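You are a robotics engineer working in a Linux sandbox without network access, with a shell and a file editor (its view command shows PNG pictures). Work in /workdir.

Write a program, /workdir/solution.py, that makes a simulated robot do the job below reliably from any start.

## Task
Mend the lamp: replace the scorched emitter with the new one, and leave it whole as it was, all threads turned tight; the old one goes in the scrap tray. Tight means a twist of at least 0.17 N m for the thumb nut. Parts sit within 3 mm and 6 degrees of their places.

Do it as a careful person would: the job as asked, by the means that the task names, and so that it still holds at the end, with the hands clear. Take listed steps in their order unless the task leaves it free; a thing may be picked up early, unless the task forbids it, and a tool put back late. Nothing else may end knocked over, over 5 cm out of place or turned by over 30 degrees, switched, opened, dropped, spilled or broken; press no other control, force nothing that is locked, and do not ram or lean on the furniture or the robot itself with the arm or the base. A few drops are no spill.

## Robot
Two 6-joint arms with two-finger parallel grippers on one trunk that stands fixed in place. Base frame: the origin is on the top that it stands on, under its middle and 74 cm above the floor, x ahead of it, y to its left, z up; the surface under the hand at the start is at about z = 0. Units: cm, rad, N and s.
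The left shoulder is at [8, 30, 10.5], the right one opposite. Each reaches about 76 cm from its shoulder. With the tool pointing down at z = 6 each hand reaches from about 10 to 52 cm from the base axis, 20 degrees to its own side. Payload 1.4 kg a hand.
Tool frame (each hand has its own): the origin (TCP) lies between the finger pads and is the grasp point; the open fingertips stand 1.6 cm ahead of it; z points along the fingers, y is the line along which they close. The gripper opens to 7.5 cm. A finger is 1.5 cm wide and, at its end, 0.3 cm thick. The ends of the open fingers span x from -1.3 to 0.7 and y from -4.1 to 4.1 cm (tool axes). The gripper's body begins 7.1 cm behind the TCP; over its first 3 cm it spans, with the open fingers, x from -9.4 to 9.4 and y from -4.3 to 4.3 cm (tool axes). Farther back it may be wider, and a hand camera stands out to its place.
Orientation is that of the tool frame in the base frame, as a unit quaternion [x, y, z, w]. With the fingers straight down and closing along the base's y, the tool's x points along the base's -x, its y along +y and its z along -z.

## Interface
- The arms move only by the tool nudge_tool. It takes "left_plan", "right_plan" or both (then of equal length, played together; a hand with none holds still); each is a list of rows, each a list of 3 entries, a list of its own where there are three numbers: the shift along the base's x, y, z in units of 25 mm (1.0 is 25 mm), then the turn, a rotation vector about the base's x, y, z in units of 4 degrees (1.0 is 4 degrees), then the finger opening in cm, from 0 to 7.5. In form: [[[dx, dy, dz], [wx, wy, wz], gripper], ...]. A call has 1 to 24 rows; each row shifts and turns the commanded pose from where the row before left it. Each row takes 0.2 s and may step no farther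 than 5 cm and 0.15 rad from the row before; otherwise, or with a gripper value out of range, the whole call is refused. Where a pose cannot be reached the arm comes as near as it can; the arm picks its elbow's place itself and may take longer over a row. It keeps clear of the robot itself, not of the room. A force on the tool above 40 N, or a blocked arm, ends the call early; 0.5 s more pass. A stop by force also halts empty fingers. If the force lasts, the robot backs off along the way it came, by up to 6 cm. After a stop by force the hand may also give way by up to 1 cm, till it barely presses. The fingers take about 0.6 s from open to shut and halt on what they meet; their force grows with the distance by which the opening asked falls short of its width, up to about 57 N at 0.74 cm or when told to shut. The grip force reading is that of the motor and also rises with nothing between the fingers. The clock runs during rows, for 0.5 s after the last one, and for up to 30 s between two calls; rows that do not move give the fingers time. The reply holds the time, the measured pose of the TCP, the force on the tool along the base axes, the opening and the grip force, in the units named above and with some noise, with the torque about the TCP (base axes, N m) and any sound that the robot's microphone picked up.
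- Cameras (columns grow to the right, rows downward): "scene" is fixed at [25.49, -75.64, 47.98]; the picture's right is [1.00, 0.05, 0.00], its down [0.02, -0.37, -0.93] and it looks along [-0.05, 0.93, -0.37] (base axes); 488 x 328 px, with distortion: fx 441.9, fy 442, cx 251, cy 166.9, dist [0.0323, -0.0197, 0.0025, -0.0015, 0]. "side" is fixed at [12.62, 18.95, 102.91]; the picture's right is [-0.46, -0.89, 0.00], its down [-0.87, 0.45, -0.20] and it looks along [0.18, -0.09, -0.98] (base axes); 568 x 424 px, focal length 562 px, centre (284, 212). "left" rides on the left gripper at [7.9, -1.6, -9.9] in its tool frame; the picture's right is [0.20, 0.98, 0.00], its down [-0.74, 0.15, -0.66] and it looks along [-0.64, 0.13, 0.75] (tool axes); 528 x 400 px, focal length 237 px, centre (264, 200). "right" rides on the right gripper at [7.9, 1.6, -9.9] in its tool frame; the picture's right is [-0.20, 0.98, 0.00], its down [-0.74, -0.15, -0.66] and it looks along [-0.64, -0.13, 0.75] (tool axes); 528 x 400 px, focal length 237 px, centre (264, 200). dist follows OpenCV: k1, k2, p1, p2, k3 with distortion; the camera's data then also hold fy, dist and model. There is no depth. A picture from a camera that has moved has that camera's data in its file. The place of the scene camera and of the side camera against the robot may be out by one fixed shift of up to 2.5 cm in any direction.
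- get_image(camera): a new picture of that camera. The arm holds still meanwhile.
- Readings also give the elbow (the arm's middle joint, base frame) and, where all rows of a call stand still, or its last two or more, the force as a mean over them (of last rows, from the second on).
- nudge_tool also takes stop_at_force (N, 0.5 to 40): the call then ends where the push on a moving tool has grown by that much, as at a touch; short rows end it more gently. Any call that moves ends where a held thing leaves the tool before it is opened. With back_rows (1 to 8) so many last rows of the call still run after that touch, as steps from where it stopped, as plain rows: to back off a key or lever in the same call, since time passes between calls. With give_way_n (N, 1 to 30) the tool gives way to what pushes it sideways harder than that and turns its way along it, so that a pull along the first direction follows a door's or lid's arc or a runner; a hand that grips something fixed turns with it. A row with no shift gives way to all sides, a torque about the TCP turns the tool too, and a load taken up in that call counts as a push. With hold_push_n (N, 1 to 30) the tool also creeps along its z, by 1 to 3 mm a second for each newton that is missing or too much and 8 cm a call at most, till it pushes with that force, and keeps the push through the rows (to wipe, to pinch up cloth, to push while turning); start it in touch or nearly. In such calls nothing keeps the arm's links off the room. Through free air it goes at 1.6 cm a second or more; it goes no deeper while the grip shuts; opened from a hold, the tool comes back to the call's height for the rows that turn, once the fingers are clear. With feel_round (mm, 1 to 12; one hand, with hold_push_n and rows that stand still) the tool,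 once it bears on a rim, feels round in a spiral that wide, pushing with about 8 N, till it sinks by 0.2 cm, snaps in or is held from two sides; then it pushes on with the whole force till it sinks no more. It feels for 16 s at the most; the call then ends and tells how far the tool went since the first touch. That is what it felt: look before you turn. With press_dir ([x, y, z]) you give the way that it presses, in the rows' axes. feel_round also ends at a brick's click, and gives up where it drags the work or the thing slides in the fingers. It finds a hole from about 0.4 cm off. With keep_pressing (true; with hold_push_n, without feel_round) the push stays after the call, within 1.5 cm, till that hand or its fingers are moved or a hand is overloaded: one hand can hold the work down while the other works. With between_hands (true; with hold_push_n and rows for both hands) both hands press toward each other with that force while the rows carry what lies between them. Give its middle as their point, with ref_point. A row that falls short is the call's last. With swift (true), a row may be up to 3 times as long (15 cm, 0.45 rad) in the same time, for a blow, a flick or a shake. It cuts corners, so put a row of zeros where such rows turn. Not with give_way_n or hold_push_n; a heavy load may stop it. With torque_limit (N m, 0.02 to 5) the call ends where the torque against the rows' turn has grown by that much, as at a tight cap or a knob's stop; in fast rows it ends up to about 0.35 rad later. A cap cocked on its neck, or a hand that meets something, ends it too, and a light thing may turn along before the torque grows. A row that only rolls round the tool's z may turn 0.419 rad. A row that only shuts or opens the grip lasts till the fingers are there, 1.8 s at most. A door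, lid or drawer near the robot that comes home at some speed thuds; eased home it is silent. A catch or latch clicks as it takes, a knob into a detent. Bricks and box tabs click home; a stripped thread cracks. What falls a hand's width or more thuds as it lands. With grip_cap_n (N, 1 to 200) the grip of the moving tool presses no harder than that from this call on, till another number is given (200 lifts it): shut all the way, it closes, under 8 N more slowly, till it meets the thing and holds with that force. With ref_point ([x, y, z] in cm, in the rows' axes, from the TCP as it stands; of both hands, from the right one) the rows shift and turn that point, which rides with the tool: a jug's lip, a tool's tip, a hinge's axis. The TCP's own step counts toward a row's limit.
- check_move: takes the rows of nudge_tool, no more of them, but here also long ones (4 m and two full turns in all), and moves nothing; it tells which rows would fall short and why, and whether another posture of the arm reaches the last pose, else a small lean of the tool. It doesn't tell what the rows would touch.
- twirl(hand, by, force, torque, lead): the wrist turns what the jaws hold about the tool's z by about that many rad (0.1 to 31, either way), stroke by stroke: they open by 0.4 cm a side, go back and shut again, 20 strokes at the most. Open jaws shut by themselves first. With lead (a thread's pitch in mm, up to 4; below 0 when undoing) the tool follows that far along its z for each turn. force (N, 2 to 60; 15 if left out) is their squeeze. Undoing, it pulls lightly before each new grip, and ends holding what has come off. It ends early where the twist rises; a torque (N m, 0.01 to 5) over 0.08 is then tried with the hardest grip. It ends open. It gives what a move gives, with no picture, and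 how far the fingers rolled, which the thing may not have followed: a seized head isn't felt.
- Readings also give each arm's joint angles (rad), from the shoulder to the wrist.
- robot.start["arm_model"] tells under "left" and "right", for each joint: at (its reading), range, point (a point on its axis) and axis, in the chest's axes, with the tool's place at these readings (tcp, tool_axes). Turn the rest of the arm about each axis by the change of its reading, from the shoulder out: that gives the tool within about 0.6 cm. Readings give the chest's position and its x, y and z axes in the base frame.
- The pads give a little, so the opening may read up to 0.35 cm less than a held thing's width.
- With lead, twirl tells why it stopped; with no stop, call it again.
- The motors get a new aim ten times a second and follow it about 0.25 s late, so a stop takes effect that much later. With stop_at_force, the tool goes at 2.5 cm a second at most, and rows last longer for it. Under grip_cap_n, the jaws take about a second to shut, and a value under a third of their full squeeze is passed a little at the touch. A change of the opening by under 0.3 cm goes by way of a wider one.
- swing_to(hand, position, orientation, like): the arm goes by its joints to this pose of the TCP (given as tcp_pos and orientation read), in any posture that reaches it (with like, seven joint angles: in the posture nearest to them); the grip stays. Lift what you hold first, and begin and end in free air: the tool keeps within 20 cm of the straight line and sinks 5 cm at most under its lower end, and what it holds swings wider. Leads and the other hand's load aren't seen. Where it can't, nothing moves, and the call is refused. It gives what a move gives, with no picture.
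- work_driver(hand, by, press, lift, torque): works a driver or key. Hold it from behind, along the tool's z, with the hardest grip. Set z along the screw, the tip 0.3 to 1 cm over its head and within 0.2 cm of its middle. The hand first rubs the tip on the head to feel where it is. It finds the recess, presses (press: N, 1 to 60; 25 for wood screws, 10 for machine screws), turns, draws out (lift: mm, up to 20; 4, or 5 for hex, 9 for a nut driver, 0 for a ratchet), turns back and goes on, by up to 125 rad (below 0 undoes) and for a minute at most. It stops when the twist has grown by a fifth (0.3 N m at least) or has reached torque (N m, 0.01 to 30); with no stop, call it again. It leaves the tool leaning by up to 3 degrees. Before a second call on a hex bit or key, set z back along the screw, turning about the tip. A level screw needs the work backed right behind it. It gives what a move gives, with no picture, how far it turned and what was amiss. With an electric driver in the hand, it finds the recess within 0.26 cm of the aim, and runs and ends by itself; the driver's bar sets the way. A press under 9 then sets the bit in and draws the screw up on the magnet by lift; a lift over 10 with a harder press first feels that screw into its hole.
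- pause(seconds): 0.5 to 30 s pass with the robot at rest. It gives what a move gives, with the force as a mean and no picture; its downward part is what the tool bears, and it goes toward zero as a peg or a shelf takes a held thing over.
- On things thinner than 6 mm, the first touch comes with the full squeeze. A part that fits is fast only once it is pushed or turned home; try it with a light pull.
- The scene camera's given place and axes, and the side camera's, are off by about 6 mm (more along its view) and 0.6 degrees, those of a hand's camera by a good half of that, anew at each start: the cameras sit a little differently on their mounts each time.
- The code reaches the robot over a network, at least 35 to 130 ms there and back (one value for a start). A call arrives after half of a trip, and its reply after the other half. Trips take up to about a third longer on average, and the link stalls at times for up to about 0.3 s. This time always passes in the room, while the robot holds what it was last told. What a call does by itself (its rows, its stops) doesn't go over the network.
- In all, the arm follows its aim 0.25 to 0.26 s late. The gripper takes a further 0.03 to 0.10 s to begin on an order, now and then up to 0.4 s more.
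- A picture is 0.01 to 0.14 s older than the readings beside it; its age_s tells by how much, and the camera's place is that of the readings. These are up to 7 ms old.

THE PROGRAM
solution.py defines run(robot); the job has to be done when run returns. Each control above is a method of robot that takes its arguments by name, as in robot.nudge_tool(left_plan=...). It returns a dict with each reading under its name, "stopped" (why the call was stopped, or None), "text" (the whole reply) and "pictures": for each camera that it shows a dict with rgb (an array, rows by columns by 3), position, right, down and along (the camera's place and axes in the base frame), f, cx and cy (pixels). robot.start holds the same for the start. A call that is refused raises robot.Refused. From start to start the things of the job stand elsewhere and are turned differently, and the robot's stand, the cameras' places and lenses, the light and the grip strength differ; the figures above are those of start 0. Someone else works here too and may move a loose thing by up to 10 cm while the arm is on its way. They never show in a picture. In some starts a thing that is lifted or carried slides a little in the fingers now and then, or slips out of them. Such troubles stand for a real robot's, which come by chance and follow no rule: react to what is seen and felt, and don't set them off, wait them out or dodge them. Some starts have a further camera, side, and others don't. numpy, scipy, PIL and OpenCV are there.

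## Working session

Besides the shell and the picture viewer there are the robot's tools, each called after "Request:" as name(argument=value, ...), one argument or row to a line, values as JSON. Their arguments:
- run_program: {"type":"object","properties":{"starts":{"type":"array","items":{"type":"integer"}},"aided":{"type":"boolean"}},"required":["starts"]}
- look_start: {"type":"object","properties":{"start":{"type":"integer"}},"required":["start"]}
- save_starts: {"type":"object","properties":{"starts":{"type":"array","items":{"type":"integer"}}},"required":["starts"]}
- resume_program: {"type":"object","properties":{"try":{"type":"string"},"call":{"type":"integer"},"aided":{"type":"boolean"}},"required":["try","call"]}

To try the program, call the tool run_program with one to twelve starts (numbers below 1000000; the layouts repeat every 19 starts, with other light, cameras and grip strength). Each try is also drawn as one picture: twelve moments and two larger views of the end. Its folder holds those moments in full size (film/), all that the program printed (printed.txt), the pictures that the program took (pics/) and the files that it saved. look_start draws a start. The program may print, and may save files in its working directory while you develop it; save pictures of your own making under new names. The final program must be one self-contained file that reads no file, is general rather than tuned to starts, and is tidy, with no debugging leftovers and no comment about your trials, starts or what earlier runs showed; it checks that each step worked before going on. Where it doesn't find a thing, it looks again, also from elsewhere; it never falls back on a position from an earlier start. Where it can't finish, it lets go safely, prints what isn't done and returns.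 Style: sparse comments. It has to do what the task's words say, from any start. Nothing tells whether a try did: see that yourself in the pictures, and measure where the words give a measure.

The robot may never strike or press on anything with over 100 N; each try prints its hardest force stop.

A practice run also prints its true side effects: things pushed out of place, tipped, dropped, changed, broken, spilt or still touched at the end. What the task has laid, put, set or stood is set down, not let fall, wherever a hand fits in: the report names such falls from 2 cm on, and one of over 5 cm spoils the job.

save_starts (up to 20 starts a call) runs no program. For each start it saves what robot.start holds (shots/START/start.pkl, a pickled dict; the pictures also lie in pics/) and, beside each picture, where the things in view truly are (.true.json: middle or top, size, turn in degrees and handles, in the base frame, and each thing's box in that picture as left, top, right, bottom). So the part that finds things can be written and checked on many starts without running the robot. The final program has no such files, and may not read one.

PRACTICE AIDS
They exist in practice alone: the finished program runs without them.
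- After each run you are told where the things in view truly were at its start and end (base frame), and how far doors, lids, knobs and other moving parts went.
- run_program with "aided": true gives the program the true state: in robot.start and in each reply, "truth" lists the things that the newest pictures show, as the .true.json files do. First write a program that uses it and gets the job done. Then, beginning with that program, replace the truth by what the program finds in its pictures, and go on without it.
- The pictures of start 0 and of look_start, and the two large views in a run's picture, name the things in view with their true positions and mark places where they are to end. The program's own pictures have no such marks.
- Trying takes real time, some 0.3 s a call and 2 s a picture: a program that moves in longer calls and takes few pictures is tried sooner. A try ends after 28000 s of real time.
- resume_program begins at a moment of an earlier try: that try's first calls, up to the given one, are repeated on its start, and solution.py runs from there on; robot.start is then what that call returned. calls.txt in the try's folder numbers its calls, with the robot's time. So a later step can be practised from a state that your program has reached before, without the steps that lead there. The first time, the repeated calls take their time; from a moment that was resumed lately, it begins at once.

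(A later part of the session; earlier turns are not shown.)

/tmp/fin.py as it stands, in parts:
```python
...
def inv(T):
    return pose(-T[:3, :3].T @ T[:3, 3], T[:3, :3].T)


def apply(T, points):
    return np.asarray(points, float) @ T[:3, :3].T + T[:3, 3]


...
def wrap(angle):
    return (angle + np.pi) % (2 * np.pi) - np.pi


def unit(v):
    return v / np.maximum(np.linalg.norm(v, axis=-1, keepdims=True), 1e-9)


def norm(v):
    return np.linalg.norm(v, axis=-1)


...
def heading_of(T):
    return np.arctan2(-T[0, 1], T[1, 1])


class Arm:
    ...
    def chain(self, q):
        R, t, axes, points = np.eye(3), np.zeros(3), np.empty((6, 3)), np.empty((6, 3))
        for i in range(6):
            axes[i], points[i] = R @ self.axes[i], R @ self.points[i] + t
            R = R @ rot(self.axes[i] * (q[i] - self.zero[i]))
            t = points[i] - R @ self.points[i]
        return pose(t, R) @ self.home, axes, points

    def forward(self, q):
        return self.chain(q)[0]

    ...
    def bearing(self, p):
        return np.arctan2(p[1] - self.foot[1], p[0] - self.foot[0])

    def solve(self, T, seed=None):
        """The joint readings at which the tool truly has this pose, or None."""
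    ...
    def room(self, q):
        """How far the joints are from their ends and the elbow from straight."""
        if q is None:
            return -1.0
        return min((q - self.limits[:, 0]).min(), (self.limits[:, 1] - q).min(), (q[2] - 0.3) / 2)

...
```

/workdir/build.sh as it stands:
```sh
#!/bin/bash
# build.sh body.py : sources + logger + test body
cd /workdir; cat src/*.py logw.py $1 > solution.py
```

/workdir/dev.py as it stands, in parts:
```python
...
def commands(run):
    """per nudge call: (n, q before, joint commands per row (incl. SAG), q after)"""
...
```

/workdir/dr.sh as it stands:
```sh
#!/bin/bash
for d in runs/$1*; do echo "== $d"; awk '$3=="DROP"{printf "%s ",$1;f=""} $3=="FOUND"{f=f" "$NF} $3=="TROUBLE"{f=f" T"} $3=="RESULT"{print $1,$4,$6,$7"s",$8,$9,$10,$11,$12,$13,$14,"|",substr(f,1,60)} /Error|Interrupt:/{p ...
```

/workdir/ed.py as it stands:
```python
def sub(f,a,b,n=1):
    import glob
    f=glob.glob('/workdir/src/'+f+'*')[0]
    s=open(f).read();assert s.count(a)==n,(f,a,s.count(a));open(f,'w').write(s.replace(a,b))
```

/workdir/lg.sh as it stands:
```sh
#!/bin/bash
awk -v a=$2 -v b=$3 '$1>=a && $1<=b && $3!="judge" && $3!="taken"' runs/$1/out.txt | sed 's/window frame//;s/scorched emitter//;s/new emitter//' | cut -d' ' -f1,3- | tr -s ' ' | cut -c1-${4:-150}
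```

Request:
run_program(
  starts=[410,411,412,413,414,415,416,417,418,419],
)

```text
start 410: the program ran to its end; ended at 908 s after 448 calls; force stops 0; side effects: none; picture: runs/037_start410/film.png
truly, at the start (base frame, cm): new emitter middle [39.0, 28.8, 0.6], turned 58.0 degrees; window frame middle [33.8, 19.5, 6.7], turned -90.0 degrees; thumb nut middle [33.8, 22.9, 7.9], turned -90.0 degrees; thumb nut middle [33.8, 16.1, 7.9], turned -90.0 degrees; scorched emitter middle [33.8, 19.5, 5.6], turned -90.0 degrees; dosing tip middle [40.8, -35.3, 2.6], turned -90.0 degrees; dosing tip middle [40.8, -39.5, 2.6], turned -90.0 degrees; check valve middle [30.8, -34.5, 1.5], turned -90.0 degrees; tip board middle [40.8, -39.5, 0.9], turned -90.0 degrees; check valve middle [31.4, -39.5, 1.5], turned -90.0 degrees; dosing tip middle [40.8, -43.7, 2.6], turned -90.0 degrees; check valve middle [30.8, -44.5, 1.5], turned -90.0 degrees; scrap tray middle [34.8, -9.5, 1.5], turned -90.0 degrees; leaflet middle [64.6, 17.8, 13.3], turned -82.0 degrees; leaflet middle [62.7, -62.5, 13.3], turned -90.0 degrees
truly, at the end (base frame, cm): new emitter middle [33.8, 19.5, 5.6], turned -90.0 degrees; window frame middle [33.8, 19.5, 6.7], turned -90.0 degrees; thumb nut middle [33.8, 22.9, 7.9], turned 106.0 degrees; thumb nut middle [33.8, 16.1, 7.9], turned 118.0 degrees; scorched emitter middle [34.6, -9.4, 1.0], turned 176.0 degrees; lamp scrap top [34.8, -9.5, 0.4], turned -90.0 degrees; check valve middle [31.4, -39.5, 1.5], turned -90.0 degrees; check valve middle [30.8, -44.5, 1.5], turned -90.0 degrees; check valve middle [30.8, -34.5, 1.5], turned -90.0 degrees; dosing tip middle [40.8, -39.5, 2.6], turned -90.0 degrees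; dosing tip middle [40.8, -43.7, 2.6], turned -90.0 degrees; dosing tip middle [40.8, -35.3, 2.6], turned -90.0 degrees; tip board middle [40.8, -39.5, 0.9], turned -90.0 degrees; scrap tray middle [34.8, -9.5, 1.5], turned -90.0 degrees; leaflet middle [62.7, -62.5, 13.3], turned -90.0 degrees; leaflet middle [64.6, 17.8, 13.3], turned -82.0 degrees
The lamp is mended.

start 411: the program ran to its end; ended at 805 s after 430 calls; force stops 0; side effects: none; picture: runs/037_start411/film.png
truly, at the start (base frame, cm): new emitter middle [20.5, 9.3, 0.6], turned 152.0 degrees; window frame middle [28.8, -5.5, 6.7], turned -90.0 degrees; thumb nut middle [28.8, -2.1, 7.9], turned -90.0 degrees; thumb nut middle [28.8, -8.9, 7.9], turned -90.0 degrees; scorched emitter middle [28.8, -5.5, 5.6], turned -90.0 degrees; lamp scrap top [29.8, -34.5, 0.4], turned -90.0 degrees; scrap tray middle [29.8, -34.5, 1.5], turned -90.0 degrees; leaflet middle [51.9, -3.0, 13.3], turned -88.0 degrees
truly, at the end (base frame, cm): new emitter middle [28.8, -5.5, 5.6], turned -90.0 degrees; window frame middle [28.8, -5.5, 6.7], turned -90.0 degrees; thumb nut middle [28.8, -2.1, 7.9], turned 68.0 degrees; thumb nut middle [28.8, -8.9, 7.9], turned 74.0 degrees; scorched emitter middle [29.7, -34.4, 1.0], turned -106.0 degrees; lamp scrap top [29.8, -34.5, 0.4], turned -90.0 degrees; scrap tray middle [29.8, -34.5, 1.5], turned -90.0 degrees; check valve middle [25.8, -59.5, 1.5], turned -90.0 degrees; check valve middle [26.4, -64.5, 1.5], turned -90.0 degrees; check valve middle [25.8, -69.5, 1.5], turned -90.0 degrees; leaflet middle [51.9, -3.0, 13.3], turned -88.0 degrees
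The lamp is mended.

start 412: the program ran to its end; ended at 790 s after 409 calls; force stops 0; side effects: none; picture: runs/037_start412/film.png
truly, at the start (base frame, cm): new emitter middle [39.5, 4.0, 0.6], turned 105.0 degrees; window frame middle [33.8, 19.5, 6.7], turned -90.0 degrees; thumb nut middle [33.8, 22.9, 7.9], turned -90.0 degrees; thumb nut middle [33.8, 16.1, 7.9], turned -90.0 degrees; scorched emitter middle [33.8, 19.5, 5.6], turned -90.0 degrees; dosing tip middle [40.8, -35.3, 2.6], turned -90.0 degrees; dosing tip middle [40.8, -39.5, 2.6], turned -90.0 degrees; check valve middle [30.8, -34.5, 1.5], turned -90.0 degrees; leaflet middle [55.8, 28.7, 13.3], turned -89.0 degrees; tip board middle [40.8, -39.5, 0.9], turned -90.0 degrees; check valve middle [31.4, -39.5, 1.5], turned -90.0 degrees; dosing tip middle [40.8, -43.7, 2.6], turned -90.0 degrees; check valve middle [30.8, -44.5, 1.5], turned -90.0 degrees; scrap tray middle [34.8, -9.5, 1.5], turned -90.0 degrees; leaflet middle [62.7, -62.5, 13.3], turned -90.0 degrees
truly, at the end (base frame, cm): new emitter middle [33.8, 19.5, 5.6], turned 90.0 degrees; window frame middle [33.8, 19.6, 6.7], turned -90.0 degrees; thumb nut middle [33.8, 22.9, 7.9], turned 93.0 degrees; thumb nut middle [33.8, 16.1, 7.9], turned 68.0 degrees; scorched emitter middle [34.6, -9.0, 1.0], turned -87.0 degrees; lamp scrap top [34.8, -9.5, 0.4], turned -90.0 degrees; check valve middle [31.4, -39.5, 1.5], turned -90.0 degrees; check valve middle [30.8, -34.5, 1.5], turned -90.0 degrees; check valve middle [30.8, -44.5, 1.5], turned -90.0 degrees; dosing tip middle [40.8, -39.5, 2.6], turned -90.0 degrees; dosing tip middle [40.8, -43.7, 2.6], turned -90.0 degrees; tip board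 middle [40.8, -39.5, 0.9], turned -90.0 degrees; leaflet middle [55.8, 28.7, 13.3], turned -89.0 degrees; scrap tray middle [34.8, -9.5, 1.5], turned -90.0 degrees; leaflet middle [62.7, -62.5, 13.3], turned -90.0 degrees
The lamp is mended.

start 413: the program ran to its end; ended at 774 s after 409 calls; force stops 0; side effects: none; picture: runs/037_start413/film.png
truly, at the start (base frame, cm): new emitter middle [21.7, 15.6, 0.6], turned -114.0 degrees; window frame middle [33.8, 19.5, 6.7], turned -90.0 degrees; thumb nut middle [33.8, 22.9, 7.9], turned -90.0 degrees; thumb nut middle [33.8, 16.1, 7.9], turned -90.0 degrees; scorched emitter middle [33.8, 19.5, 5.6], turned -90.0 degrees; lamp scrap top [31.7, -7.3, 0.4], turned -170.0 degrees; dosing tip middle [40.8, -35.3, 2.6], turned -90.0 degrees; dosing tip middle [40.8, -39.5, 2.6], turned -90.0 degrees; check valve middle [30.8, -34.5, 1.5], turned -90.0 degrees; tip board middle [40.8, -39.5, 0.9], turned -90.0 degrees; check valve middle [31.4, -39.5, 1.5], turned -90.0 degrees; dosing tip middle [40.8, -43.7, 2.6], turned -90.0 degrees; leaflet middle [54.5, 18.2, 13.3], turned -93.0 degrees; check valve middle [30.8, -44.5, 1.5], turned -90.0 degrees; scrap tray middle [31.7, -7.3, 1.5], turned -170.0 degrees; leaflet middle [62.7, -62.5, 13.3], turned -90.0 degrees
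truly, at the end (base frame, cm): new emitter middle [33.8, 19.5, 5.6], turned -90.0 degrees; window frame middle [33.8, 19.5, 6.7], turned -90.0 degrees; thumb nut middle [33.8, 22.9, 7.9], turned 94.0 degrees; thumb nut middle [33.8, 16.1, 7.9], turned 117.0 degrees; scorched emitter middle [31.3, -7.3, 1.0], turned -141.0 degrees; lamp scrap top [31.7, -7.3, 0.4], turned -170.0 degrees; check valve middle [31.4, -39.5, 1.5], turned -90.0 degrees; check valve middle [30.8, -44.5, 1.5], turned -90.0 degrees; check valve middle [30.8, -34.5, 1.5], turned -90.0 degrees; dosing tip middle [40.8, -39.5, 2.6], turned -90.0 degrees; dosing tip middle [40.8, -43.7, 2.6], turned -90.0 degrees; dosing tip middle [40.8, -35.3, 2.6], turned -90.0 degrees; tip board middle [40.8, -39.5, 0.9], turned -90.0 degrees; scrap tray middle [31.7, -7.3, 1.5], turned -170.0 degrees; leaflet middle [54.5, 18.2, 13.3], turned -93.0 degrees; leaflet middle [62.7, -62.5, 13.3], turned -90.0 degrees
The lamp is mended.

start 414: the program ran to its end; ended at 865 s after 438 calls; force stops 0; side effects: none; picture: runs/037_start414/film.png
truly, at the start (base frame, cm): new emitter middle [21.4, -9.8, 0.6], turned -14.0 degrees; window frame middle [33.8, -10.5, 6.7], turned -90.0 degrees; thumb nut middle [33.8, -7.1, 7.9], turned -90.0 degrees; thumb nut middle [33.8, -13.9, 7.9], turned -90.0 degrees; scorched emitter middle [33.8, -10.5, 5.6], turned -90.0 degrees; lamp scrap top [26.6, -25.8, 0.4], turned 173.0 degrees; scrap tray middle [26.6, -25.8, 1.5], turned 173.0 degrees; leaflet middle [53.1, -2.2, 13.3], turned -80.0 degrees; check valve middle [30.8, -64.5, 1.5], turned -90.0 degrees; tip board middle [40.8, -69.5, 0.9], turned -90.0 degrees; check valve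 middle [31.4, -69.5, 1.5], turned -90.0 degrees
truly, at the end (base frame, cm): new emitter middle [33.8, -10.5, 5.6], turned 90.0 degrees; window frame middle [33.8, -10.5, 6.7], turned -89.0 degrees; thumb nut middle [33.8, -7.1, 7.9], turned 91.0 degrees; thumb nut middle [33.8, -13.9, 7.9], turned -176.0 degrees; scorched emitter middle [26.5, -25.8, 1.0], turned -101.0 degrees; lamp scrap top [26.6, -25.8, 0.4], turned 172.0 degrees; scrap tray middle [26.6, -25.8, 1.5], turned 172.0 degrees; check valve middle [30.8, -64.5, 1.5], turned -90.0 degrees; check valve middle [31.4, -69.5, 1.5], turned -90.0 degrees; tip board middle [40.8, -69.5, 0.9], turned -90.0 degrees; check valve middle [30.8, -74.5, 1.5], turned -90.0 degrees
The lamp is mended.

start 415: the program ran to its end; ended at 799 s after 414 calls; force stops 0; side effects: none; picture: runs/037_start415/film.png
truly, at the start (base frame, cm): new emitter middle [35.4, -3.4, 0.6], turned -17.0 degrees; window frame middle [28.8, -5.5, 6.7], turned -90.0 degrees; thumb nut middle [28.8, -2.1, 7.9], turned -90.0 degrees; thumb nut middle [28.8, -8.9, 7.9], turned -90.0 degrees; scorched emitter middle [28.8, -5.5, 5.6], turned -90.0 degrees; lamp scrap top [34.5, -24.7, 0.4], turned -162.0 degrees; scrap tray middle [34.5, -24.7, 1.5], turned -162.0 degrees; dosing tip middle [35.8, -60.3, 2.6], turned -90.0 degrees; leaflet middle [58.6, -0.4, 13.3], turned -103.0 degrees; dosing tip middle [35.8, -64.5, 2.6], turned -90.0 degrees; tip board middle [35.8, -64.5, 0.9], turned -90.0 degrees; dosing tip middle [35.8, -68.7, 2.6], turned -90.0 degrees
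truly, at the end (base frame, cm): new emitter middle [28.8, -5.5, 5.6], turned 90.0 degrees; window frame middle [28.8, -5.4, 6.7], turned -89.0 degrees; thumb nut middle [28.8, -2.1, 7.9], turned 104.0 degrees; thumb nut middle [28.8, -8.9, 7.9], turned 81.0 degrees; scorched emitter middle [34.5, -24.8, 1.0], turned -118.0 degrees; lamp scrap top [34.5, -24.7, 0.4], turned -162.0 degrees; scrap tray middle [34.5, -24.7, 1.5], turned -162.0 degrees; check valve middle [25.8, -59.5, 1.5], turned -90.0 degrees; dosing tip middle [35.8, -60.3, 2.6], turned -90.0 degrees; check valve middle [26.4, -64.5, 1.5], turned -90.0 degrees; dosing tip middle [35.8, -64.5, 2.6], turned -90.0 degrees; tip board middle [35.8, -64.5, 0.9], turned -90.0 degrees; check valve middle [25.8, -69.5, 1.5], turned -90.0 degrees; dosing tip middle [35.8, -68.7, 2.6], turned -90.0 degrees
The lamp is mended.

start 416: the program ran to its end; ended at 807 s after 430 calls; force stops 0; side effects: none; picture: runs/037_start416/film.png
truly, at the start (base frame, cm): new emitter middle [42.2, 15.2, 0.6], turned -5.0 degrees; window frame middle [33.8, 19.5, 6.7], turned -90.0 degrees; thumb nut middle [33.8, 22.9, 7.9], turned -90.0 degrees; thumb nut middle [33.8, 16.1, 7.9], turned -90.0 degrees; scorched emitter middle [33.8, 19.5, 5.6], turned -90.0 degrees; lamp scrap top [34.8, -9.5, 0.4], turned -90.0 degrees; dosing tip middle [40.8, -35.3, 2.6], turned -90.0 degrees; dosing tip middle [40.8, -39.5, 2.6], turned -90.0 degrees; check valve middle [30.8, -34.5, 1.5], turned -90.0 degrees; tip board middle [40.8, -39.5, 0.9], turned -90.0 degrees; check valve middle [31.4, -39.5, 1.5], turned -90.0 degrees; dosing tip middle [40.8, -43.7, 2.6], turned -90.0 degrees; check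 valve middle [30.8, -44.5, 1.5], turned -90.0 degrees; leaflet middle [63.5, 27.6, 13.3], turned -96.0 degrees; scrap tray middle [34.8, -9.5, 1.5], turned -90.0 degrees; leaflet middle [62.7, -62.5, 13.3], turned -90.0 degrees
truly, at the end (base frame, cm): new emitter middle [33.8, 19.5, 5.6], turned -90.0 degrees; window frame middle [33.8, 19.5, 6.7], turned -90.0 degrees; thumb nut middle [33.8, 22.9, 7.9], turned 102.0 degrees; thumb nut middle [33.8, 16.1, 7.9], turned 100.0 degrees; scorched emitter middle [34.5, -9.3, 1.0], turned -88.0 degrees; lamp scrap top [34.8, -9.5, 0.4], turned -90.0 degrees; check valve middle [31.4, -39.5, 1.5], turned -90.0 degrees; check valve middle [30.8, -34.5, 1.5], turned -90.0 degrees; check valve middle [30.8, -44.5, 1.5], turned -90.0 degrees; dosing tip middle [40.8, -39.5, 2.6], turned -90.0 degrees; dosing tip middle [40.8, -43.7, 2.6], turned -90.0 degrees; tip board middle [40.8, -39.5, 0.9], turned -90.0 degrees; scrap tray middle [34.8, -9.5, 1.5], turned -90.0 degrees; leaflet middle [63.5, 27.6, 13.3], turned -96.0 degrees; leaflet middle [62.7, -62.5, 13.3], turned -90.0 degrees
The lamp is mended.

start 417: the program ran to its end; ended at 781 s after 413 calls; force stops 0; side effects: none; picture: runs/037_start417/film.png
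truly, at the start (base frame, cm): new emitter middle [23.4, -16.1, 0.6], turned 137.0 degrees; window frame middle [28.8, -5.5, 6.7], turned -90.0 degrees; thumb nut middle [28.8, -2.1, 7.9], turned -90.0 degrees; thumb nut middle [28.8, -8.9, 7.9], turned -90.0 degrees; scorched emitter middle [28.8, -5.5, 5.6], turned -90.0 degrees; lamp scrap top [35.7, -22.6, 0.4], turned -14.0 degrees; scrap tray middle [35.7, -22.6, 1.5], turned -14.0 degrees; leaflet middle [54.3, -0.8, 13.3], turned -88.0 degrees; dosing tip middle [35.8, -60.3, 2.6], turned -90.0 degrees; check valve middle [25.8, -59.5, 1.5], turned -90.0 degrees; dosing tip middle [35.8, -64.5, 2.6], turned -90.0 degrees; tip board middle [35.8, -64.5, 0.9], turned -90.0 degrees; check valve middle [25.8, -69.5, 1.5], turned -90.0 degrees
truly, at the end (base frame, cm): new emitter middle [28.8, -5.5, 5.6], turned -91.0 degrees; window frame middle [28.8, -5.5, 6.7], turned -89.0 degrees; thumb nut middle [28.8, -2.1, 7.9], turned 96.0 degrees; thumb nut middle [28.8, -8.9, 7.9], turned 86.0 degrees; scorched emitter middle [35.6, -22.4, 1.0], turned -97.0 degrees; lamp scrap top [35.7, -22.6, 0.4], turned -14.0 degrees; scrap tray middle [35.7, -22.6, 1.5], turned -14.0 degrees; check valve middle [25.8, -59.5, 1.5], turned -90.0 degrees; dosing tip middle [35.8, -60.3, 2.6], turned -90.0 degrees; check valve middle [26.4, -64.5, 1.5], turned -90.0 degrees; dosing tip middle [35.8, -64.5, 2.6], turned -90.0 degrees; tip board middle [35.8, -64.5, 0.9], turned -90.0 degrees; check valve middle [25.8, -69.5, 1.5], turned -90.0 degrees
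The lamp is mended.

start 418: the program ran to its end; ended at 835 s after 427 calls; force stops 0; side effects: none; picture: runs/037_start418/film.png
truly, at the start (base frame, cm): new emitter middle [20.9, 11.8, 0.6], turned 94.0 degrees; window frame middle [33.8, 19.5, 6.7], turned -90.0 degrees; thumb nut middle [33.8, 22.9, 7.9], turned -90.0 degrees; thumb nut middle [33.8, 16.1, 7.9], turned -90.0 degrees; scorched emitter middle [33.8, 19.5, 5.6], turned -90.0 degrees; lamp scrap top [34.8, -9.5, 0.4], turned -90.0 degrees; dosing tip middle [40.8, -35.3, 2.6], turned -90.0 degrees; dosing tip middle [40.8, -39.5, 2.6], turned -90.0 degrees; check valve middle [30.8, -34.5, 1.5], turned -90.0 degrees; tip board middle [40.8, -39.5, 0.9], turned -90.0 degrees; check valve middle [31.4, -39.5, 1.5], turned -90.0 degrees; dosing tip middle [40.8, -43.7, 2.6], turned -90.0 degrees; check valve middle [30.8, -44.5, 1.5], turned -90.0 degrees; leaflet middle [62.5, 28.1, 13.3], turned -74.0 degrees; scrap tray middle [34.8, -9.5, 1.5], turned -90.0 degrees; leaflet middle [62.7, -62.5, 13.3], turned -90.0 degrees
truly, at the end (base frame, cm): new emitter middle [33.8, 19.5, 5.6], turned 90.0 degrees; window frame middle [33.8, 19.5, 6.7], turned -90.0 degrees; thumb nut middle [33.8, 22.9, 7.9], turned 100.0 degrees; thumb nut middle [33.8, 16.1, 7.9], turned 164.0 degrees; scorched emitter middle [34.7, -9.1, 1.0], turned -88.0 degrees; lamp scrap top [34.8, -9.5, 0.4], turned -90.0 degrees; check valve middle [31.4, -39.5, 1.5], turned -90.0 degrees; check valve middle [30.8, -34.5, 1.5], turned -90.0 degrees; check valve middle [30.8, -44.5, 1.5], turned -90.0 degrees; dosing tip middle [40.8, -39.5, 2.6], turned -90.0 degrees; dosing tip middle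 [40.8, -35.3, 2.6], turned -90.0 degrees; dosing tip middle [40.8, -43.7, 2.6], turned -90.0 degrees; tip board middle [40.8, -39.5, 0.9], turned -90.0 degrees; scrap tray middle [34.8, -9.5, 1.5], turned -90.0 degrees; leaflet middle [62.5, 28.1, 13.3], turned -74.0 degrees; leaflet middle [62.7, -62.5, 13.3], turned -90.0 degrees
The lamp is mended.

start 419: the program ran to its end; ended at 826 s after 429 calls; force stops 0; side effects: none; picture: runs/037_start419/film.png
truly, at the start (base frame, cm): new emitter middle [34.2, -22.4, 0.6], turned 10.0 degrees; window frame middle [33.8, -10.5, 6.7], turned -90.0 degrees; thumb nut middle [33.8, -7.1, 7.9], turned -90.0 degrees; thumb nut middle [33.8, -13.9, 7.9], turned -90.0 degrees; scorched emitter middle [33.8, -10.5, 5.6], turned -90.0 degrees; lamp scrap top [33.6, -35.7, 0.4], turned -64.0 degrees; scrap tray middle [33.6, -35.7, 1.5], turned -64.0 degrees; leaflet middle [55.6, -2.7, 13.3], turned -73.0 degrees; check valve middle [30.8, -64.5, 1.5], turned -90.0 degrees; tip board middle [40.8, -69.5, 0.9], turned -90.0 degrees; check valve middle [31.4, -69.5, 1.5], turned -90.0 degrees
truly, at the end (base frame, cm): new emitter middle [33.8, -10.5, 5.6], turned 90.0 degrees; window frame middle [33.8, -10.4, 6.7], turned -89.0 degrees; thumb nut middle [33.8, -7.1, 7.9], turned 111.0 degrees; thumb nut middle [33.8, -13.9, 7.9], turned 69.0 degrees; scorched emitter middle [33.2, -35.7, 1.0], turned -90.0 degrees; lamp scrap top [33.6, -35.7, 0.4], turned -64.0 degrees; scrap tray middle [33.6, -35.7, 1.5], turned -64.0 degrees; check valve middle [30.8, -64.5, 1.5], turned -90.0 degrees; check valve middle [31.4, -69.5, 1.5], turned -90.0 degrees; tip board middle [40.8, -69.5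, 0.9], turned -90.0 degrees; check valve middle [30.8, -74.5, 1.5], turned -90.0 degrees
The lamp is mended.
```

```bash
cd /workdir; grep -E 'TROUBLE|FOUND|SAYS|shove' runs/037*/out.txt | cut -c15-170 | head -50; for r in 414 418; do echo == $r; awk '$3=="STEP"{f=($4=="tighten")} f&&$3=="turn"{printf "%s:%s ",$4,$6} f&&$3=="nut"{printf "| "}' runs/037_start$r/out.txt; echo; done
```

```text
410/out.txt:155 368 SAYS ['stopped in row 9 (left hand): the held thing left the tool; the commanded pose is now the measured one']
410/out.txt:156 368 TROUBLE the scorched emitter slipped out
410/out.txt:164 409 FOUND scorched emitter [34.14 20.04  5.36] -177 9
411/out.txt:193 403 SAYS ["right hand out of reach, approached as far as the arm can: row 7 (row 7: the arm would meet the robot's body; short by 1.9 cm and
411/out.txt:194 404 TROUBLE the arm fell short
414/out.txt:191 410 SAYS ['stopped in row 12 (right hand): the held thing left the tool; the commanded pose is now the measured one']
414/out.txt:192 411 TROUBLE the window frame slipped out
414/out.txt:201 454 FOUND window frame [ 35.84 -33.34  -0.02] -20 0
414/out.txt:212 474 SAYS glass -0.0022829585
417/out.txt:157 364 FOUND new emitter [ 16.85 -19.4   -0.01] 48 0
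== 414
| | 0.83:0.09 0.69:0.09 0.54:0.07 0.37:0.11 0.24:0.11 0.11:0.09 -0.04:0.08 -0.2:0.1 -0.34:0.07 -0.51:0.09 -0.66:0.16 -0.75:0.17 -0.84:0.17 -0.92:0.21 -0.99:0.26 -1.06:0.3 | | 0.83:0.11 0.7:0.12 0.59:0.14 0.49:0.14 0.39:0.15 0.3:0.13 0.19:0.14 0.09:0.12 -0.03:0.14 -0.13:0.13 -0.24:0.19 -0.31:0.2 -0.38:0.16 -0.46:0.22 -0.53:0.22 -0.6:0.25 -0.67:0.26 | | 0.83:0.46 | | | 0.83:0.26 0.69:0.36 0.62:0.37 0.54:0.46 | | 0.83:0.47 
== 418
| | 0.83:0.08 0.69:0.07 0.53:0.09 0.39:0.06 0.22:0.07 0.06:0.13 -0.04:0.1 -0.18:0.09 -0.32:0.08 -0.47:0.13 -0.58:0.12 -0.69:0.12 -0.81:0.21 -0.88:0.27 | | 0.83:0.11 0.69:0.1 0.54:0.08 0.37:0.14 0.26:0.13 0.13:0.15 0.02:0.15 -0.08:0.15 -0.19:0.16 -0.29:0.18 -0.38:0.21 -0.45:0.18 -0.53:0.25 -0.6:0.26 -0.67:0.3 | | 0.83:0.43 0.76:0.5 | | 0.83:0.32 0.7:0.43 0.64:0.46 0.56:0.52 | | 0.83:0.57 
```

```bash
cd /workdir && ./lg.sh 037_start411 186 202 150; grep -h "meet the robot" runs/0[23]*/out.txt | wc -l; cat > y73.py <<'EOF'
from dev import *
import re
np.set_printoptions(precision=2,suppress=True,legacy='1.25',linewidth=170)
for f in sorted(glob.glob('runs/03[2-7]*/out.txt')):
    ns=[int(l.split()[0]) for l in open(f) if 'meet the robot' in l]
    if not ns: continue
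    run=f.split('/')[1];a,C=commands(run)
    for n,q0,c,q1 in C:
        if n in ns:
            l=[l for l in open(f) if l.startswith(f'{n} ') and 'meet the' in l][0]
            rows=list(map(int,re.findall(r'row (\d+):',l)))
            T=a.forward(c[rows[0]-1]);print(run,n,a.name,rows,len(c),T[:3,3],'r',round(norm(T[:2,3]-a.foot),1),'turn',round(wrap(heading_of(T)-a.bearing(T[:3,3])),2),'q',c[rows[0]-1],re.findall(r'short by ([\d.]+)',l))
EOF
python3 y73.py
```

```text
186 lamp 0.72 265 [-0.1 0.09 -0.07 -0.25 0.11 0.3 ]
186 miss [-0.02 -0.02 0.17 -0.69 0.95 -0.01]
189 lamp 0.68 303 [-0.15 -0.07 0.07 0.04 0.11 0.35]
189 seated [ 0.02 0.03 0.12 0.96 -0.83 -0.5 ]
189 STEP put the back
190 grip 0.0 1.4 [ 21.85 -21.96 1.8 ] 1.37 0.0
193 SAYS ["right hand out of reach, approached as far as the arm can: row 7 (row 7: the arm would meet the robot's body; short by 1.9 cm and 0.122 rad
194 TROUBLE the arm fell short
195 grip 0.35 1.4 [ 14.77 -19.17 1.86] 1.34 0.36
199 at [ 0.15 0.02 -0.05 -0.12 0.14 0.06]
200 closed 4.32 4.379999999999981
202 held [-0.01 -0.21 0.49] 21.4
202 aside [ 22. -22. 0.]
12
032_start210 356 right [23] 24 [  7.1  -19.57   8.08] r 10.5 turn -0.06 q [ 1.44 -0.43  2.35  1.28  1.57  0.04] ['1.5']
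032_start210 359 right [10] 12 [  6.53 -17.28   4.79] r 12.7 turn 0.52 q [ 1.22 -0.2   2.37  1.2   1.15 -0.84] ['0.3']
032_start210 362 right [5] 7 [  6.69 -17.43   4.77] r 12.6 turn 0.52 q [ 1.22 -0.2   2.37  1.2   1.16 -0.82] ['1.7']
034_start310 483 left [5] 7 [20.18 10.11  2.3 ] r 24.4 turn 0.0 q [ 0.93 -0.47  2.7   0.25  1.54  0.  ] ['0.7']
034_start310 486 left [5] 7 [20.3  10.2   2.29] r 24.4 turn 0.0 q [ 0.94 -0.47  2.7   0.25  1.57  0.  ] ['0.7']
034_start310 535 left [7] 9 [ 8.   54.09  0.41] r 24.2 turn -0.44 q [-1.64 -0.28  2.61  0.35  1.23 -0.5 ] ['0.5']
034_start310 541 left [7] 9 [ 8.09 54.08  0.38] r 24.2 turn -0.44 q [-1.64 -0.26  2.59  0.36  1.21 -0.5 ] ['0.5']
034_start310 551 left [5] 8 [ 8.03 53.66  4.  ] r 23.7 turn -0.45 q [-1.75 -0.57  2.73  0.31  1.05 -0.52] ['0.4']
036_start400 277 right [10] 12 [ 14.61 -23.59   8.12] r 10.7 turn -0.06 q [ 0.62 -0.42  2.34  1.27  1.57  0.04] ['1.1']
037_start411 193 right [7] 9 [ 13.04 -20.84   8.26] r 11.6 turn -0.09 q [ 0.88 -0.46  2.34  1.24  1.56  0.06] ['1.9']
```

```bash
cd /workdir && cat > y74.py <<'EOF'
from dev import *
import re
np.set_printoptions(precision=2,suppress=True,legacy='1.25',linewidth=170)
def gap(a,q):
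    T,ax,P=a.chain(q);c=apply(T,inv(a.mount)[:3,3]);u=P[2]-P[1];s=np.clip((c-P[1])@u/(u@u),0,1)
    return round(norm(c-P[1]-s*u),1),round(s,2)
good=[]
for f in sorted(glob.glob('runs/03[2-7]*/out.txt')):
    ns=[int(l.split()[0]) for l in open(f) if 'meet the robot' in l]
    run=f.split('/')[1]
    if not ns and not run.startswith(('035','034')): continue
    try: a,C=commands(run)
    except Exception as e: continue
    for n,q0,c,q1 in C:
        if n in ns:
            l=[l for l in open(f) if l.startswith(f'{n} ') and 'meet the' in l][0]
            r=int(re.findall(r'row (\d+):',l)[0])
            print(run,n,gap(a,c[r-1]),'reached',gap(a,q1),q1)
        else: good.append((gap(a,q1),run,n,q1))
good.sort(key=lambda g:g[0])
for g in good[:25]: print(*g)
EOF
python3 y74.py
```

```text
032_start210 356 (4.8, 0.25) reached (5.5, 0.24) [ 1.35 -0.39  2.31  1.25  1.56  0.02]
032_start210 359 (7.4, 0.06) reached (7.4, 0.09) [ 1.23 -0.22  2.35  1.23  1.16 -0.82]
032_start210 362 (7.3, 0.07) reached (7.7, 0.14) [ 1.23 -0.23  2.31  1.29  1.16 -0.83]
034_start310 483 (11.5, 0.0) reached (10.9, 0.0) [ 0.93 -0.5   2.67  0.31  1.54  0.  ]
034_start310 486 (11.5, 0.0) reached (10.7, 0.0) [ 0.93 -0.5   2.66  0.33  1.55  0.  ]
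034_start310 535 (12.7, 0.0) reached (12.1, 0.0) [-1.64 -0.31  2.56  0.43  1.24 -0.49]
034_start310 541 (12.8, 0.0) reached (12.2, 0.0) [-1.64 -0.3   2.55  0.44  1.23 -0.5 ]
034_start310 551 (11.7, 0.0) reached (11.0, 0.0) [-1.71 -0.51  2.63  0.43  1.12 -0.51]
036_start400 277 (5.0, 0.25) reached (5.6, 0.24) [ 0.65 -0.36  2.3   1.24  1.56 -0.04]
037_start411 193 (5.3, 0.23) reached (5.9, 0.22) [ 0.83 -0.39  2.29  1.21  1.55 -0.14]
(6.6, 0.35) 032_start210 358 [ 1.35 -0.4   2.2   1.37  1.56  0.02]
(6.8, 0.34) 036_start400 279 [ 0.65 -0.37  2.19  1.35  1.55 -0.03]
(7.0, 0.33) 037_start411 195 [ 0.83 -0.4   2.17  1.33  1.54 -0.13]
(7.4, 0.15) 037_start411 198 [ 1.08  0.09  2.29  1.08  1.64 -0.21]
(7.4, 0.15) 037_start411 200 [ 1.08  0.09  2.29  1.08  1.64 -0.21]
(7.4, 0.2) 037_start411 196 [ 1.08  0.05  2.25  1.15  1.64 -0.21]
(7.6, 0.19) 037_start411 201 [ 1.08  0.06  2.25  1.14  1.64 -0.21]
(8.0, 0.46) 034_start317 22 [ 0.6  -0.33  2.05  1.48  1.56 -0.02]
(8.1, 0.17) 034_start318 276 [ 0.49 -0.18  2.25  1.1   1.6  -0.03]
(8.1, 0.42) 035_start320 574 [-0.11 -0.39  2.06  1.42  1.55 -0.1 ]
(8.1, 0.47) 034_start317 24 [-0.1  -0.32  2.04  1.49  1.56 -0.02]
(8.2, 0.19) 032_start210 361 [ 1.23 -0.25  2.25  1.36  1.16 -0.83]
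(8.2, 0.44) 036_start400 19 [ 0.59 -0.34  2.05  1.46  1.55  0.02]
(8.2, 0.45) 034_start310 22 [ 0.6  -0.34  2.04  1.47  1.57  0.01]
(8.2, 0.45) 035_start310 22 [ 0.6  -0.34  2.04  1.47  1.57  0.02]
(8.2, 0.45) 035_start310 24 [-0.1  -0.33  2.04  1.47  1.57  0.02]
(8.2, 0.45) 035_start318 24 [-0.09 -0.33  2.04  1.46  1.61 -0.02]
(8.2, 0.46) 035_start321 22 [ 0.61 -0.33  2.05  1.48  1.55  0.02]
(8.2, 0.47) 035_start321 24 [-0.1  -0.32  2.04  1.49  1.55  0.01]
(8.3, 0.42) 035_start322 377 [ 0.58 -0.36  2.06  1.44  1.56  0.  ]
(8.3, 0.43) 035_start318 22 [ 0.6  -0.34  2.05  1.44  1.61 -0.02]
(8.3, 0.44) 034_start318 24 [-0.09 -0.33  2.04  1.46  1.61 -0.02]
(8.3, 0.45) 032_start210 19 [ 0.6  -0.34  2.04  1.46  1.56  0.03]
(8.3, 0.45) 032_start210 21 [-0.1  -0.33  2.05  1.46  1.55  0.04]
(8.3, 0.46) 034_start310 24 [-0.1  -0.33  2.04  1.48  1.57  0.03]
```

```bash
cd /workdir && python3 - <<'EOF'
from ed import sub
sub('d_arm',"""    def load(self, q):""",'''    def folded(self, q):
        """Whether the wrist or the hand's camera comes too near the upper arm."""
        T, _, points = self.chain(q)
        camera, upper_arm = apply(T, inv(self.mount)[:3, 3]) - points[1], unit(points[2] - points[1])
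        return q[2] > 2.55 or norm(camera - max(camera @ upper_arm, 0) * upper_arm) < 6.5

    def load(self, q):''')
sub('f_hand',"return all(self.room(self.solve(T)) > 0.06 for T in places)","return all(self.room(q) > 0.06 and not self.folded(q) for q in map(self.solve, places))")
sub('f_hand',"""        if not path:
            return None""","""        if not path or self.folded(self.solve(path[-1])):
            return None""")
EOF
cat body_drill.py; ./dr.sh 035 | head -90
```

```text
# practice only: lets parts fall on their way, to exercise the recovery
def _drop(w,part,seat,r):
    s=w.hand;G=raised(seat,STUD_TOP+1.0-seat[2,3])
    here=s.tool();goal=downward(G[:3,3]+1.8*Z,heading_of(here))
    path=s.way_to(goal,0) or [goal]
    wt=np.array([1/(3+norm(T[:2,3]-s.bench.lamp.pose[:2,3])) for T in path])
    try:
        for _ in range(20):
            T=path[r.choice(len(path),p=wt/wt.sum())]
            T=pose(T[:3,3]+np.r_[r.uniform(-1.5,1.5,2),r.uniform(0,.5)],T[:3,:3]@rot(r.uniform(-1,1,3)*(.1,.3,.3)))
            p=s.way_to(T,6)
            if p: s.move(*p);break
    except Trouble as e:
        LOG('SAYS',e)
        if not s.held: w.back_off();LOG('DROP',part.name);return
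    o=s.opening;at=part.middle()
    s.held,part.lost=None,True;s.fingers(s.gap+0.8);s.send([s.q]*3);s.fingers(o)
    LOG('DROP',part.name,at)
def _drill(w,part,seat,n,r):
    for _ in range(n):
        t0=Logged.t
        try:
            if not w.hand.held: persist(w,lambda:w.take_squarely(part) if part is not w.bench.old else (w.pick(part),w.lift(1.5)),3)
            _drop(w,part,seat,r);t0=Logged.t
            if part is w.bench.old: persist(w,lambda:w.discard(part),4)
            else: persist(w,lambda:w.take_squarely(part),4)
            LOG('RESULT ok',part.name,round(Logged.t-t0))
        except Trouble as e:
            LOG('RESULT FAIL',part.name,round(Logged.t-t0),e);w.back_off();break
    if w.hand.held: persist(w,lambda:w.hand.held and w.set_aside())
def _run(robot):
    r=np.random.default_rng(int(robot.start['pictures']['scene']['rgb'].astype(np.int64).sum())+SEED)
    bench=Bench();hand,view,fit=choose_hand([Hand(robot,name,bench) for name in ('right','left')])
    w=Worker(hand);w.survey(view,fit);studs=[Stud(w,nut) for nut in bench.nuts]
    LOG('STEP','a b c d');persist(w,studs[0].undo);persist(w,studs[1].undo)
    persist(w,lambda:w.clear_away(bench.frame))
    _drill(w,bench.frame,bench.lamp.pose,2,r)
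    _drill(w,bench.old,bench.lamp.pose,1,r)
    _drill(w,bench.new,bench.lamp.pose,2,r)
    _drill(w,bench.frame,bench.lamp.pose,3,r)
    for i in (0,1):
        if not any(nut.lost for nut in bench.nuts): _drill(w,bench.nuts[i],studs[i].seat,1,r)
LIMIT=1500;SEED=2
== runs/035_start310
150 224 ok frame 126s | 0 0
228 254 ok frame 55s | 12
270 288 ok emitter 46s | 90
302 314 ok emitter 28s | 0
318 392 ok emitter 174s | 180 90
409 472 ok frame 104s | 0
476 512 ok frame 97s | 11 5
516 541 ok frame 42s | 0
558 607 ok nut 98s | 90
626 639 ok nut 22s | 0
== runs/035_start312
148 177 ok frame 66s | 34
181 232 ok frame 89s | 60 0
249 FAIL emitter 15s stopped in row 1 (left hand): the | 60 0
263 273 ok emitter 20s | 0
277 287 ok emitter 20s | 0
306 KeyboardInterrupt: too long
== runs/035_start313
145 175 ok frame 84s | 0 0
179 253 ok frame 131s | 20
271 295 ok emitter 59s | 54
310 353 ok emitter 78s | 90
357 429 ok emitter 171s | 180 90
449 508 ok frame 108s | 12
512 544 ok frame 60s | 34
548 577 ok frame 57s | 12
596 648 ok nut 79s | 180
665 677 ok nut 19s | 0
== runs/035_start314
238 325 ok frame 135s | 0
329 375 ok frame 79s | 8
393 410 ok emitter 36s | 90
423 476 ok emitter 98s | 180 90
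480 490 ok emitter 18s | 0
507 579 ok frame 132s | 0 0
583 703 ok frame 192s | 0 T T 0 0
707 820 ok frame 186s | 0 T 0
KeyboardInterrupt: too long
== runs/035_start316
149 172 ok frame 50s | 0
176 459 FAIL frame 416s the window frame could not be gripped | 8 T T T 0 T
474 493 ok emitter 53s | 12
505 563 ok emitter 92s | 180
567 592 ok emitter 45s | 90
844 FAIL frame 329s the window frame could not be gripped | 90 T T T
860 884 ok nut 37s | 0
902 KeyboardInterrupt: too long
== runs/035_start318
150 KeyboardInterrupt: too long
== runs/035_start319
152 177 ok frame 63s | 11
181 207 ok frame 46s | 0
225 245 ok emitter 55s | 10
265 280 ok emitter 40s | 15
284 390 ok emitter 199s | 180 180 90
409 452 ok frame 65s | 0
456 553 ok frame 204s | 0 0 0
557 586 ok frame 62s | 47
604 625 FAIL nut 87s the thumb nut could not be gripped | 0 0 T 0 T 0 T 0 T
== runs/035_start320
148 195 ok frame 85s | 37
199 244 ok frame 82s | 0 T 0
261 282 ok emitter 55s | 10
293 303 ok emitter 25s | 0
307 336 ok emitter 75s | 10
353 379 ok frame 49s | 0
383 472 ok frame 157s | 0 T T 0 0
476 513 ok frame 78s | 36
540 586 ok nut 90s | 90 0
605 618 ok nut 23s | 0
== runs/035_start321
158 372 ok frame 339s | 0 T T
376 384 FAIL frame 47s there is no clear way | 53 T T T T
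395 415 ok emitter 44s | 0
426 451 ok emitter 45s | 0
455 512 ok emitter 145s | 149 90
580 607 ok frame 54s | 19
611 651 ok frame 71s | 38
655 684 ok frame 54s | 8
705 715 ok nut 18s | 0
732 KeyboardInterrupt: too long
== runs/035_start322
151 197 ok frame 114s | 25 T 0
201 274 ok frame 130s | 30
291 310 ok emitter 54s | 12
321 336 ok emitter 44s | 10
340 425 ok emitter 219s | 180 90
444 KeyboardInterrupt: too long
```

```bash
cd /workdir && ./lg.sh 035_start312 232 252 130; sed -i 's/LIMIT=1500;SEED=2/LIMIT=1800;SEED=3/' body_drill.py; ./build.sh body_drill.py
```

```text
232 held [0. 0.02 0.22] 0.2
232 RESULT ok 89
232 aside [28. 44. 0.]
235 down -0.0 0.5
238 grip 0.12 1.4 [34.17 19.41 6.82] -1.58 0.0
244 at [ 0.02 0.03 -0.11 -0.43 -0.3 0.25]
245 closed 3.56 3.6000000000000085
247 SAYS the slipped out
248 SAYS ['stopped in row 1 (left hand): the held thing left the tool; the commanded pose is now the measured one']
249 RESULT FAIL 15 stopped in row 1 (left hand): the held thing left the tool; the commanded pose is now the measured one
250 grip 0.12 1.4 [18.83 13.72 1.81] 0.37 0.0
```

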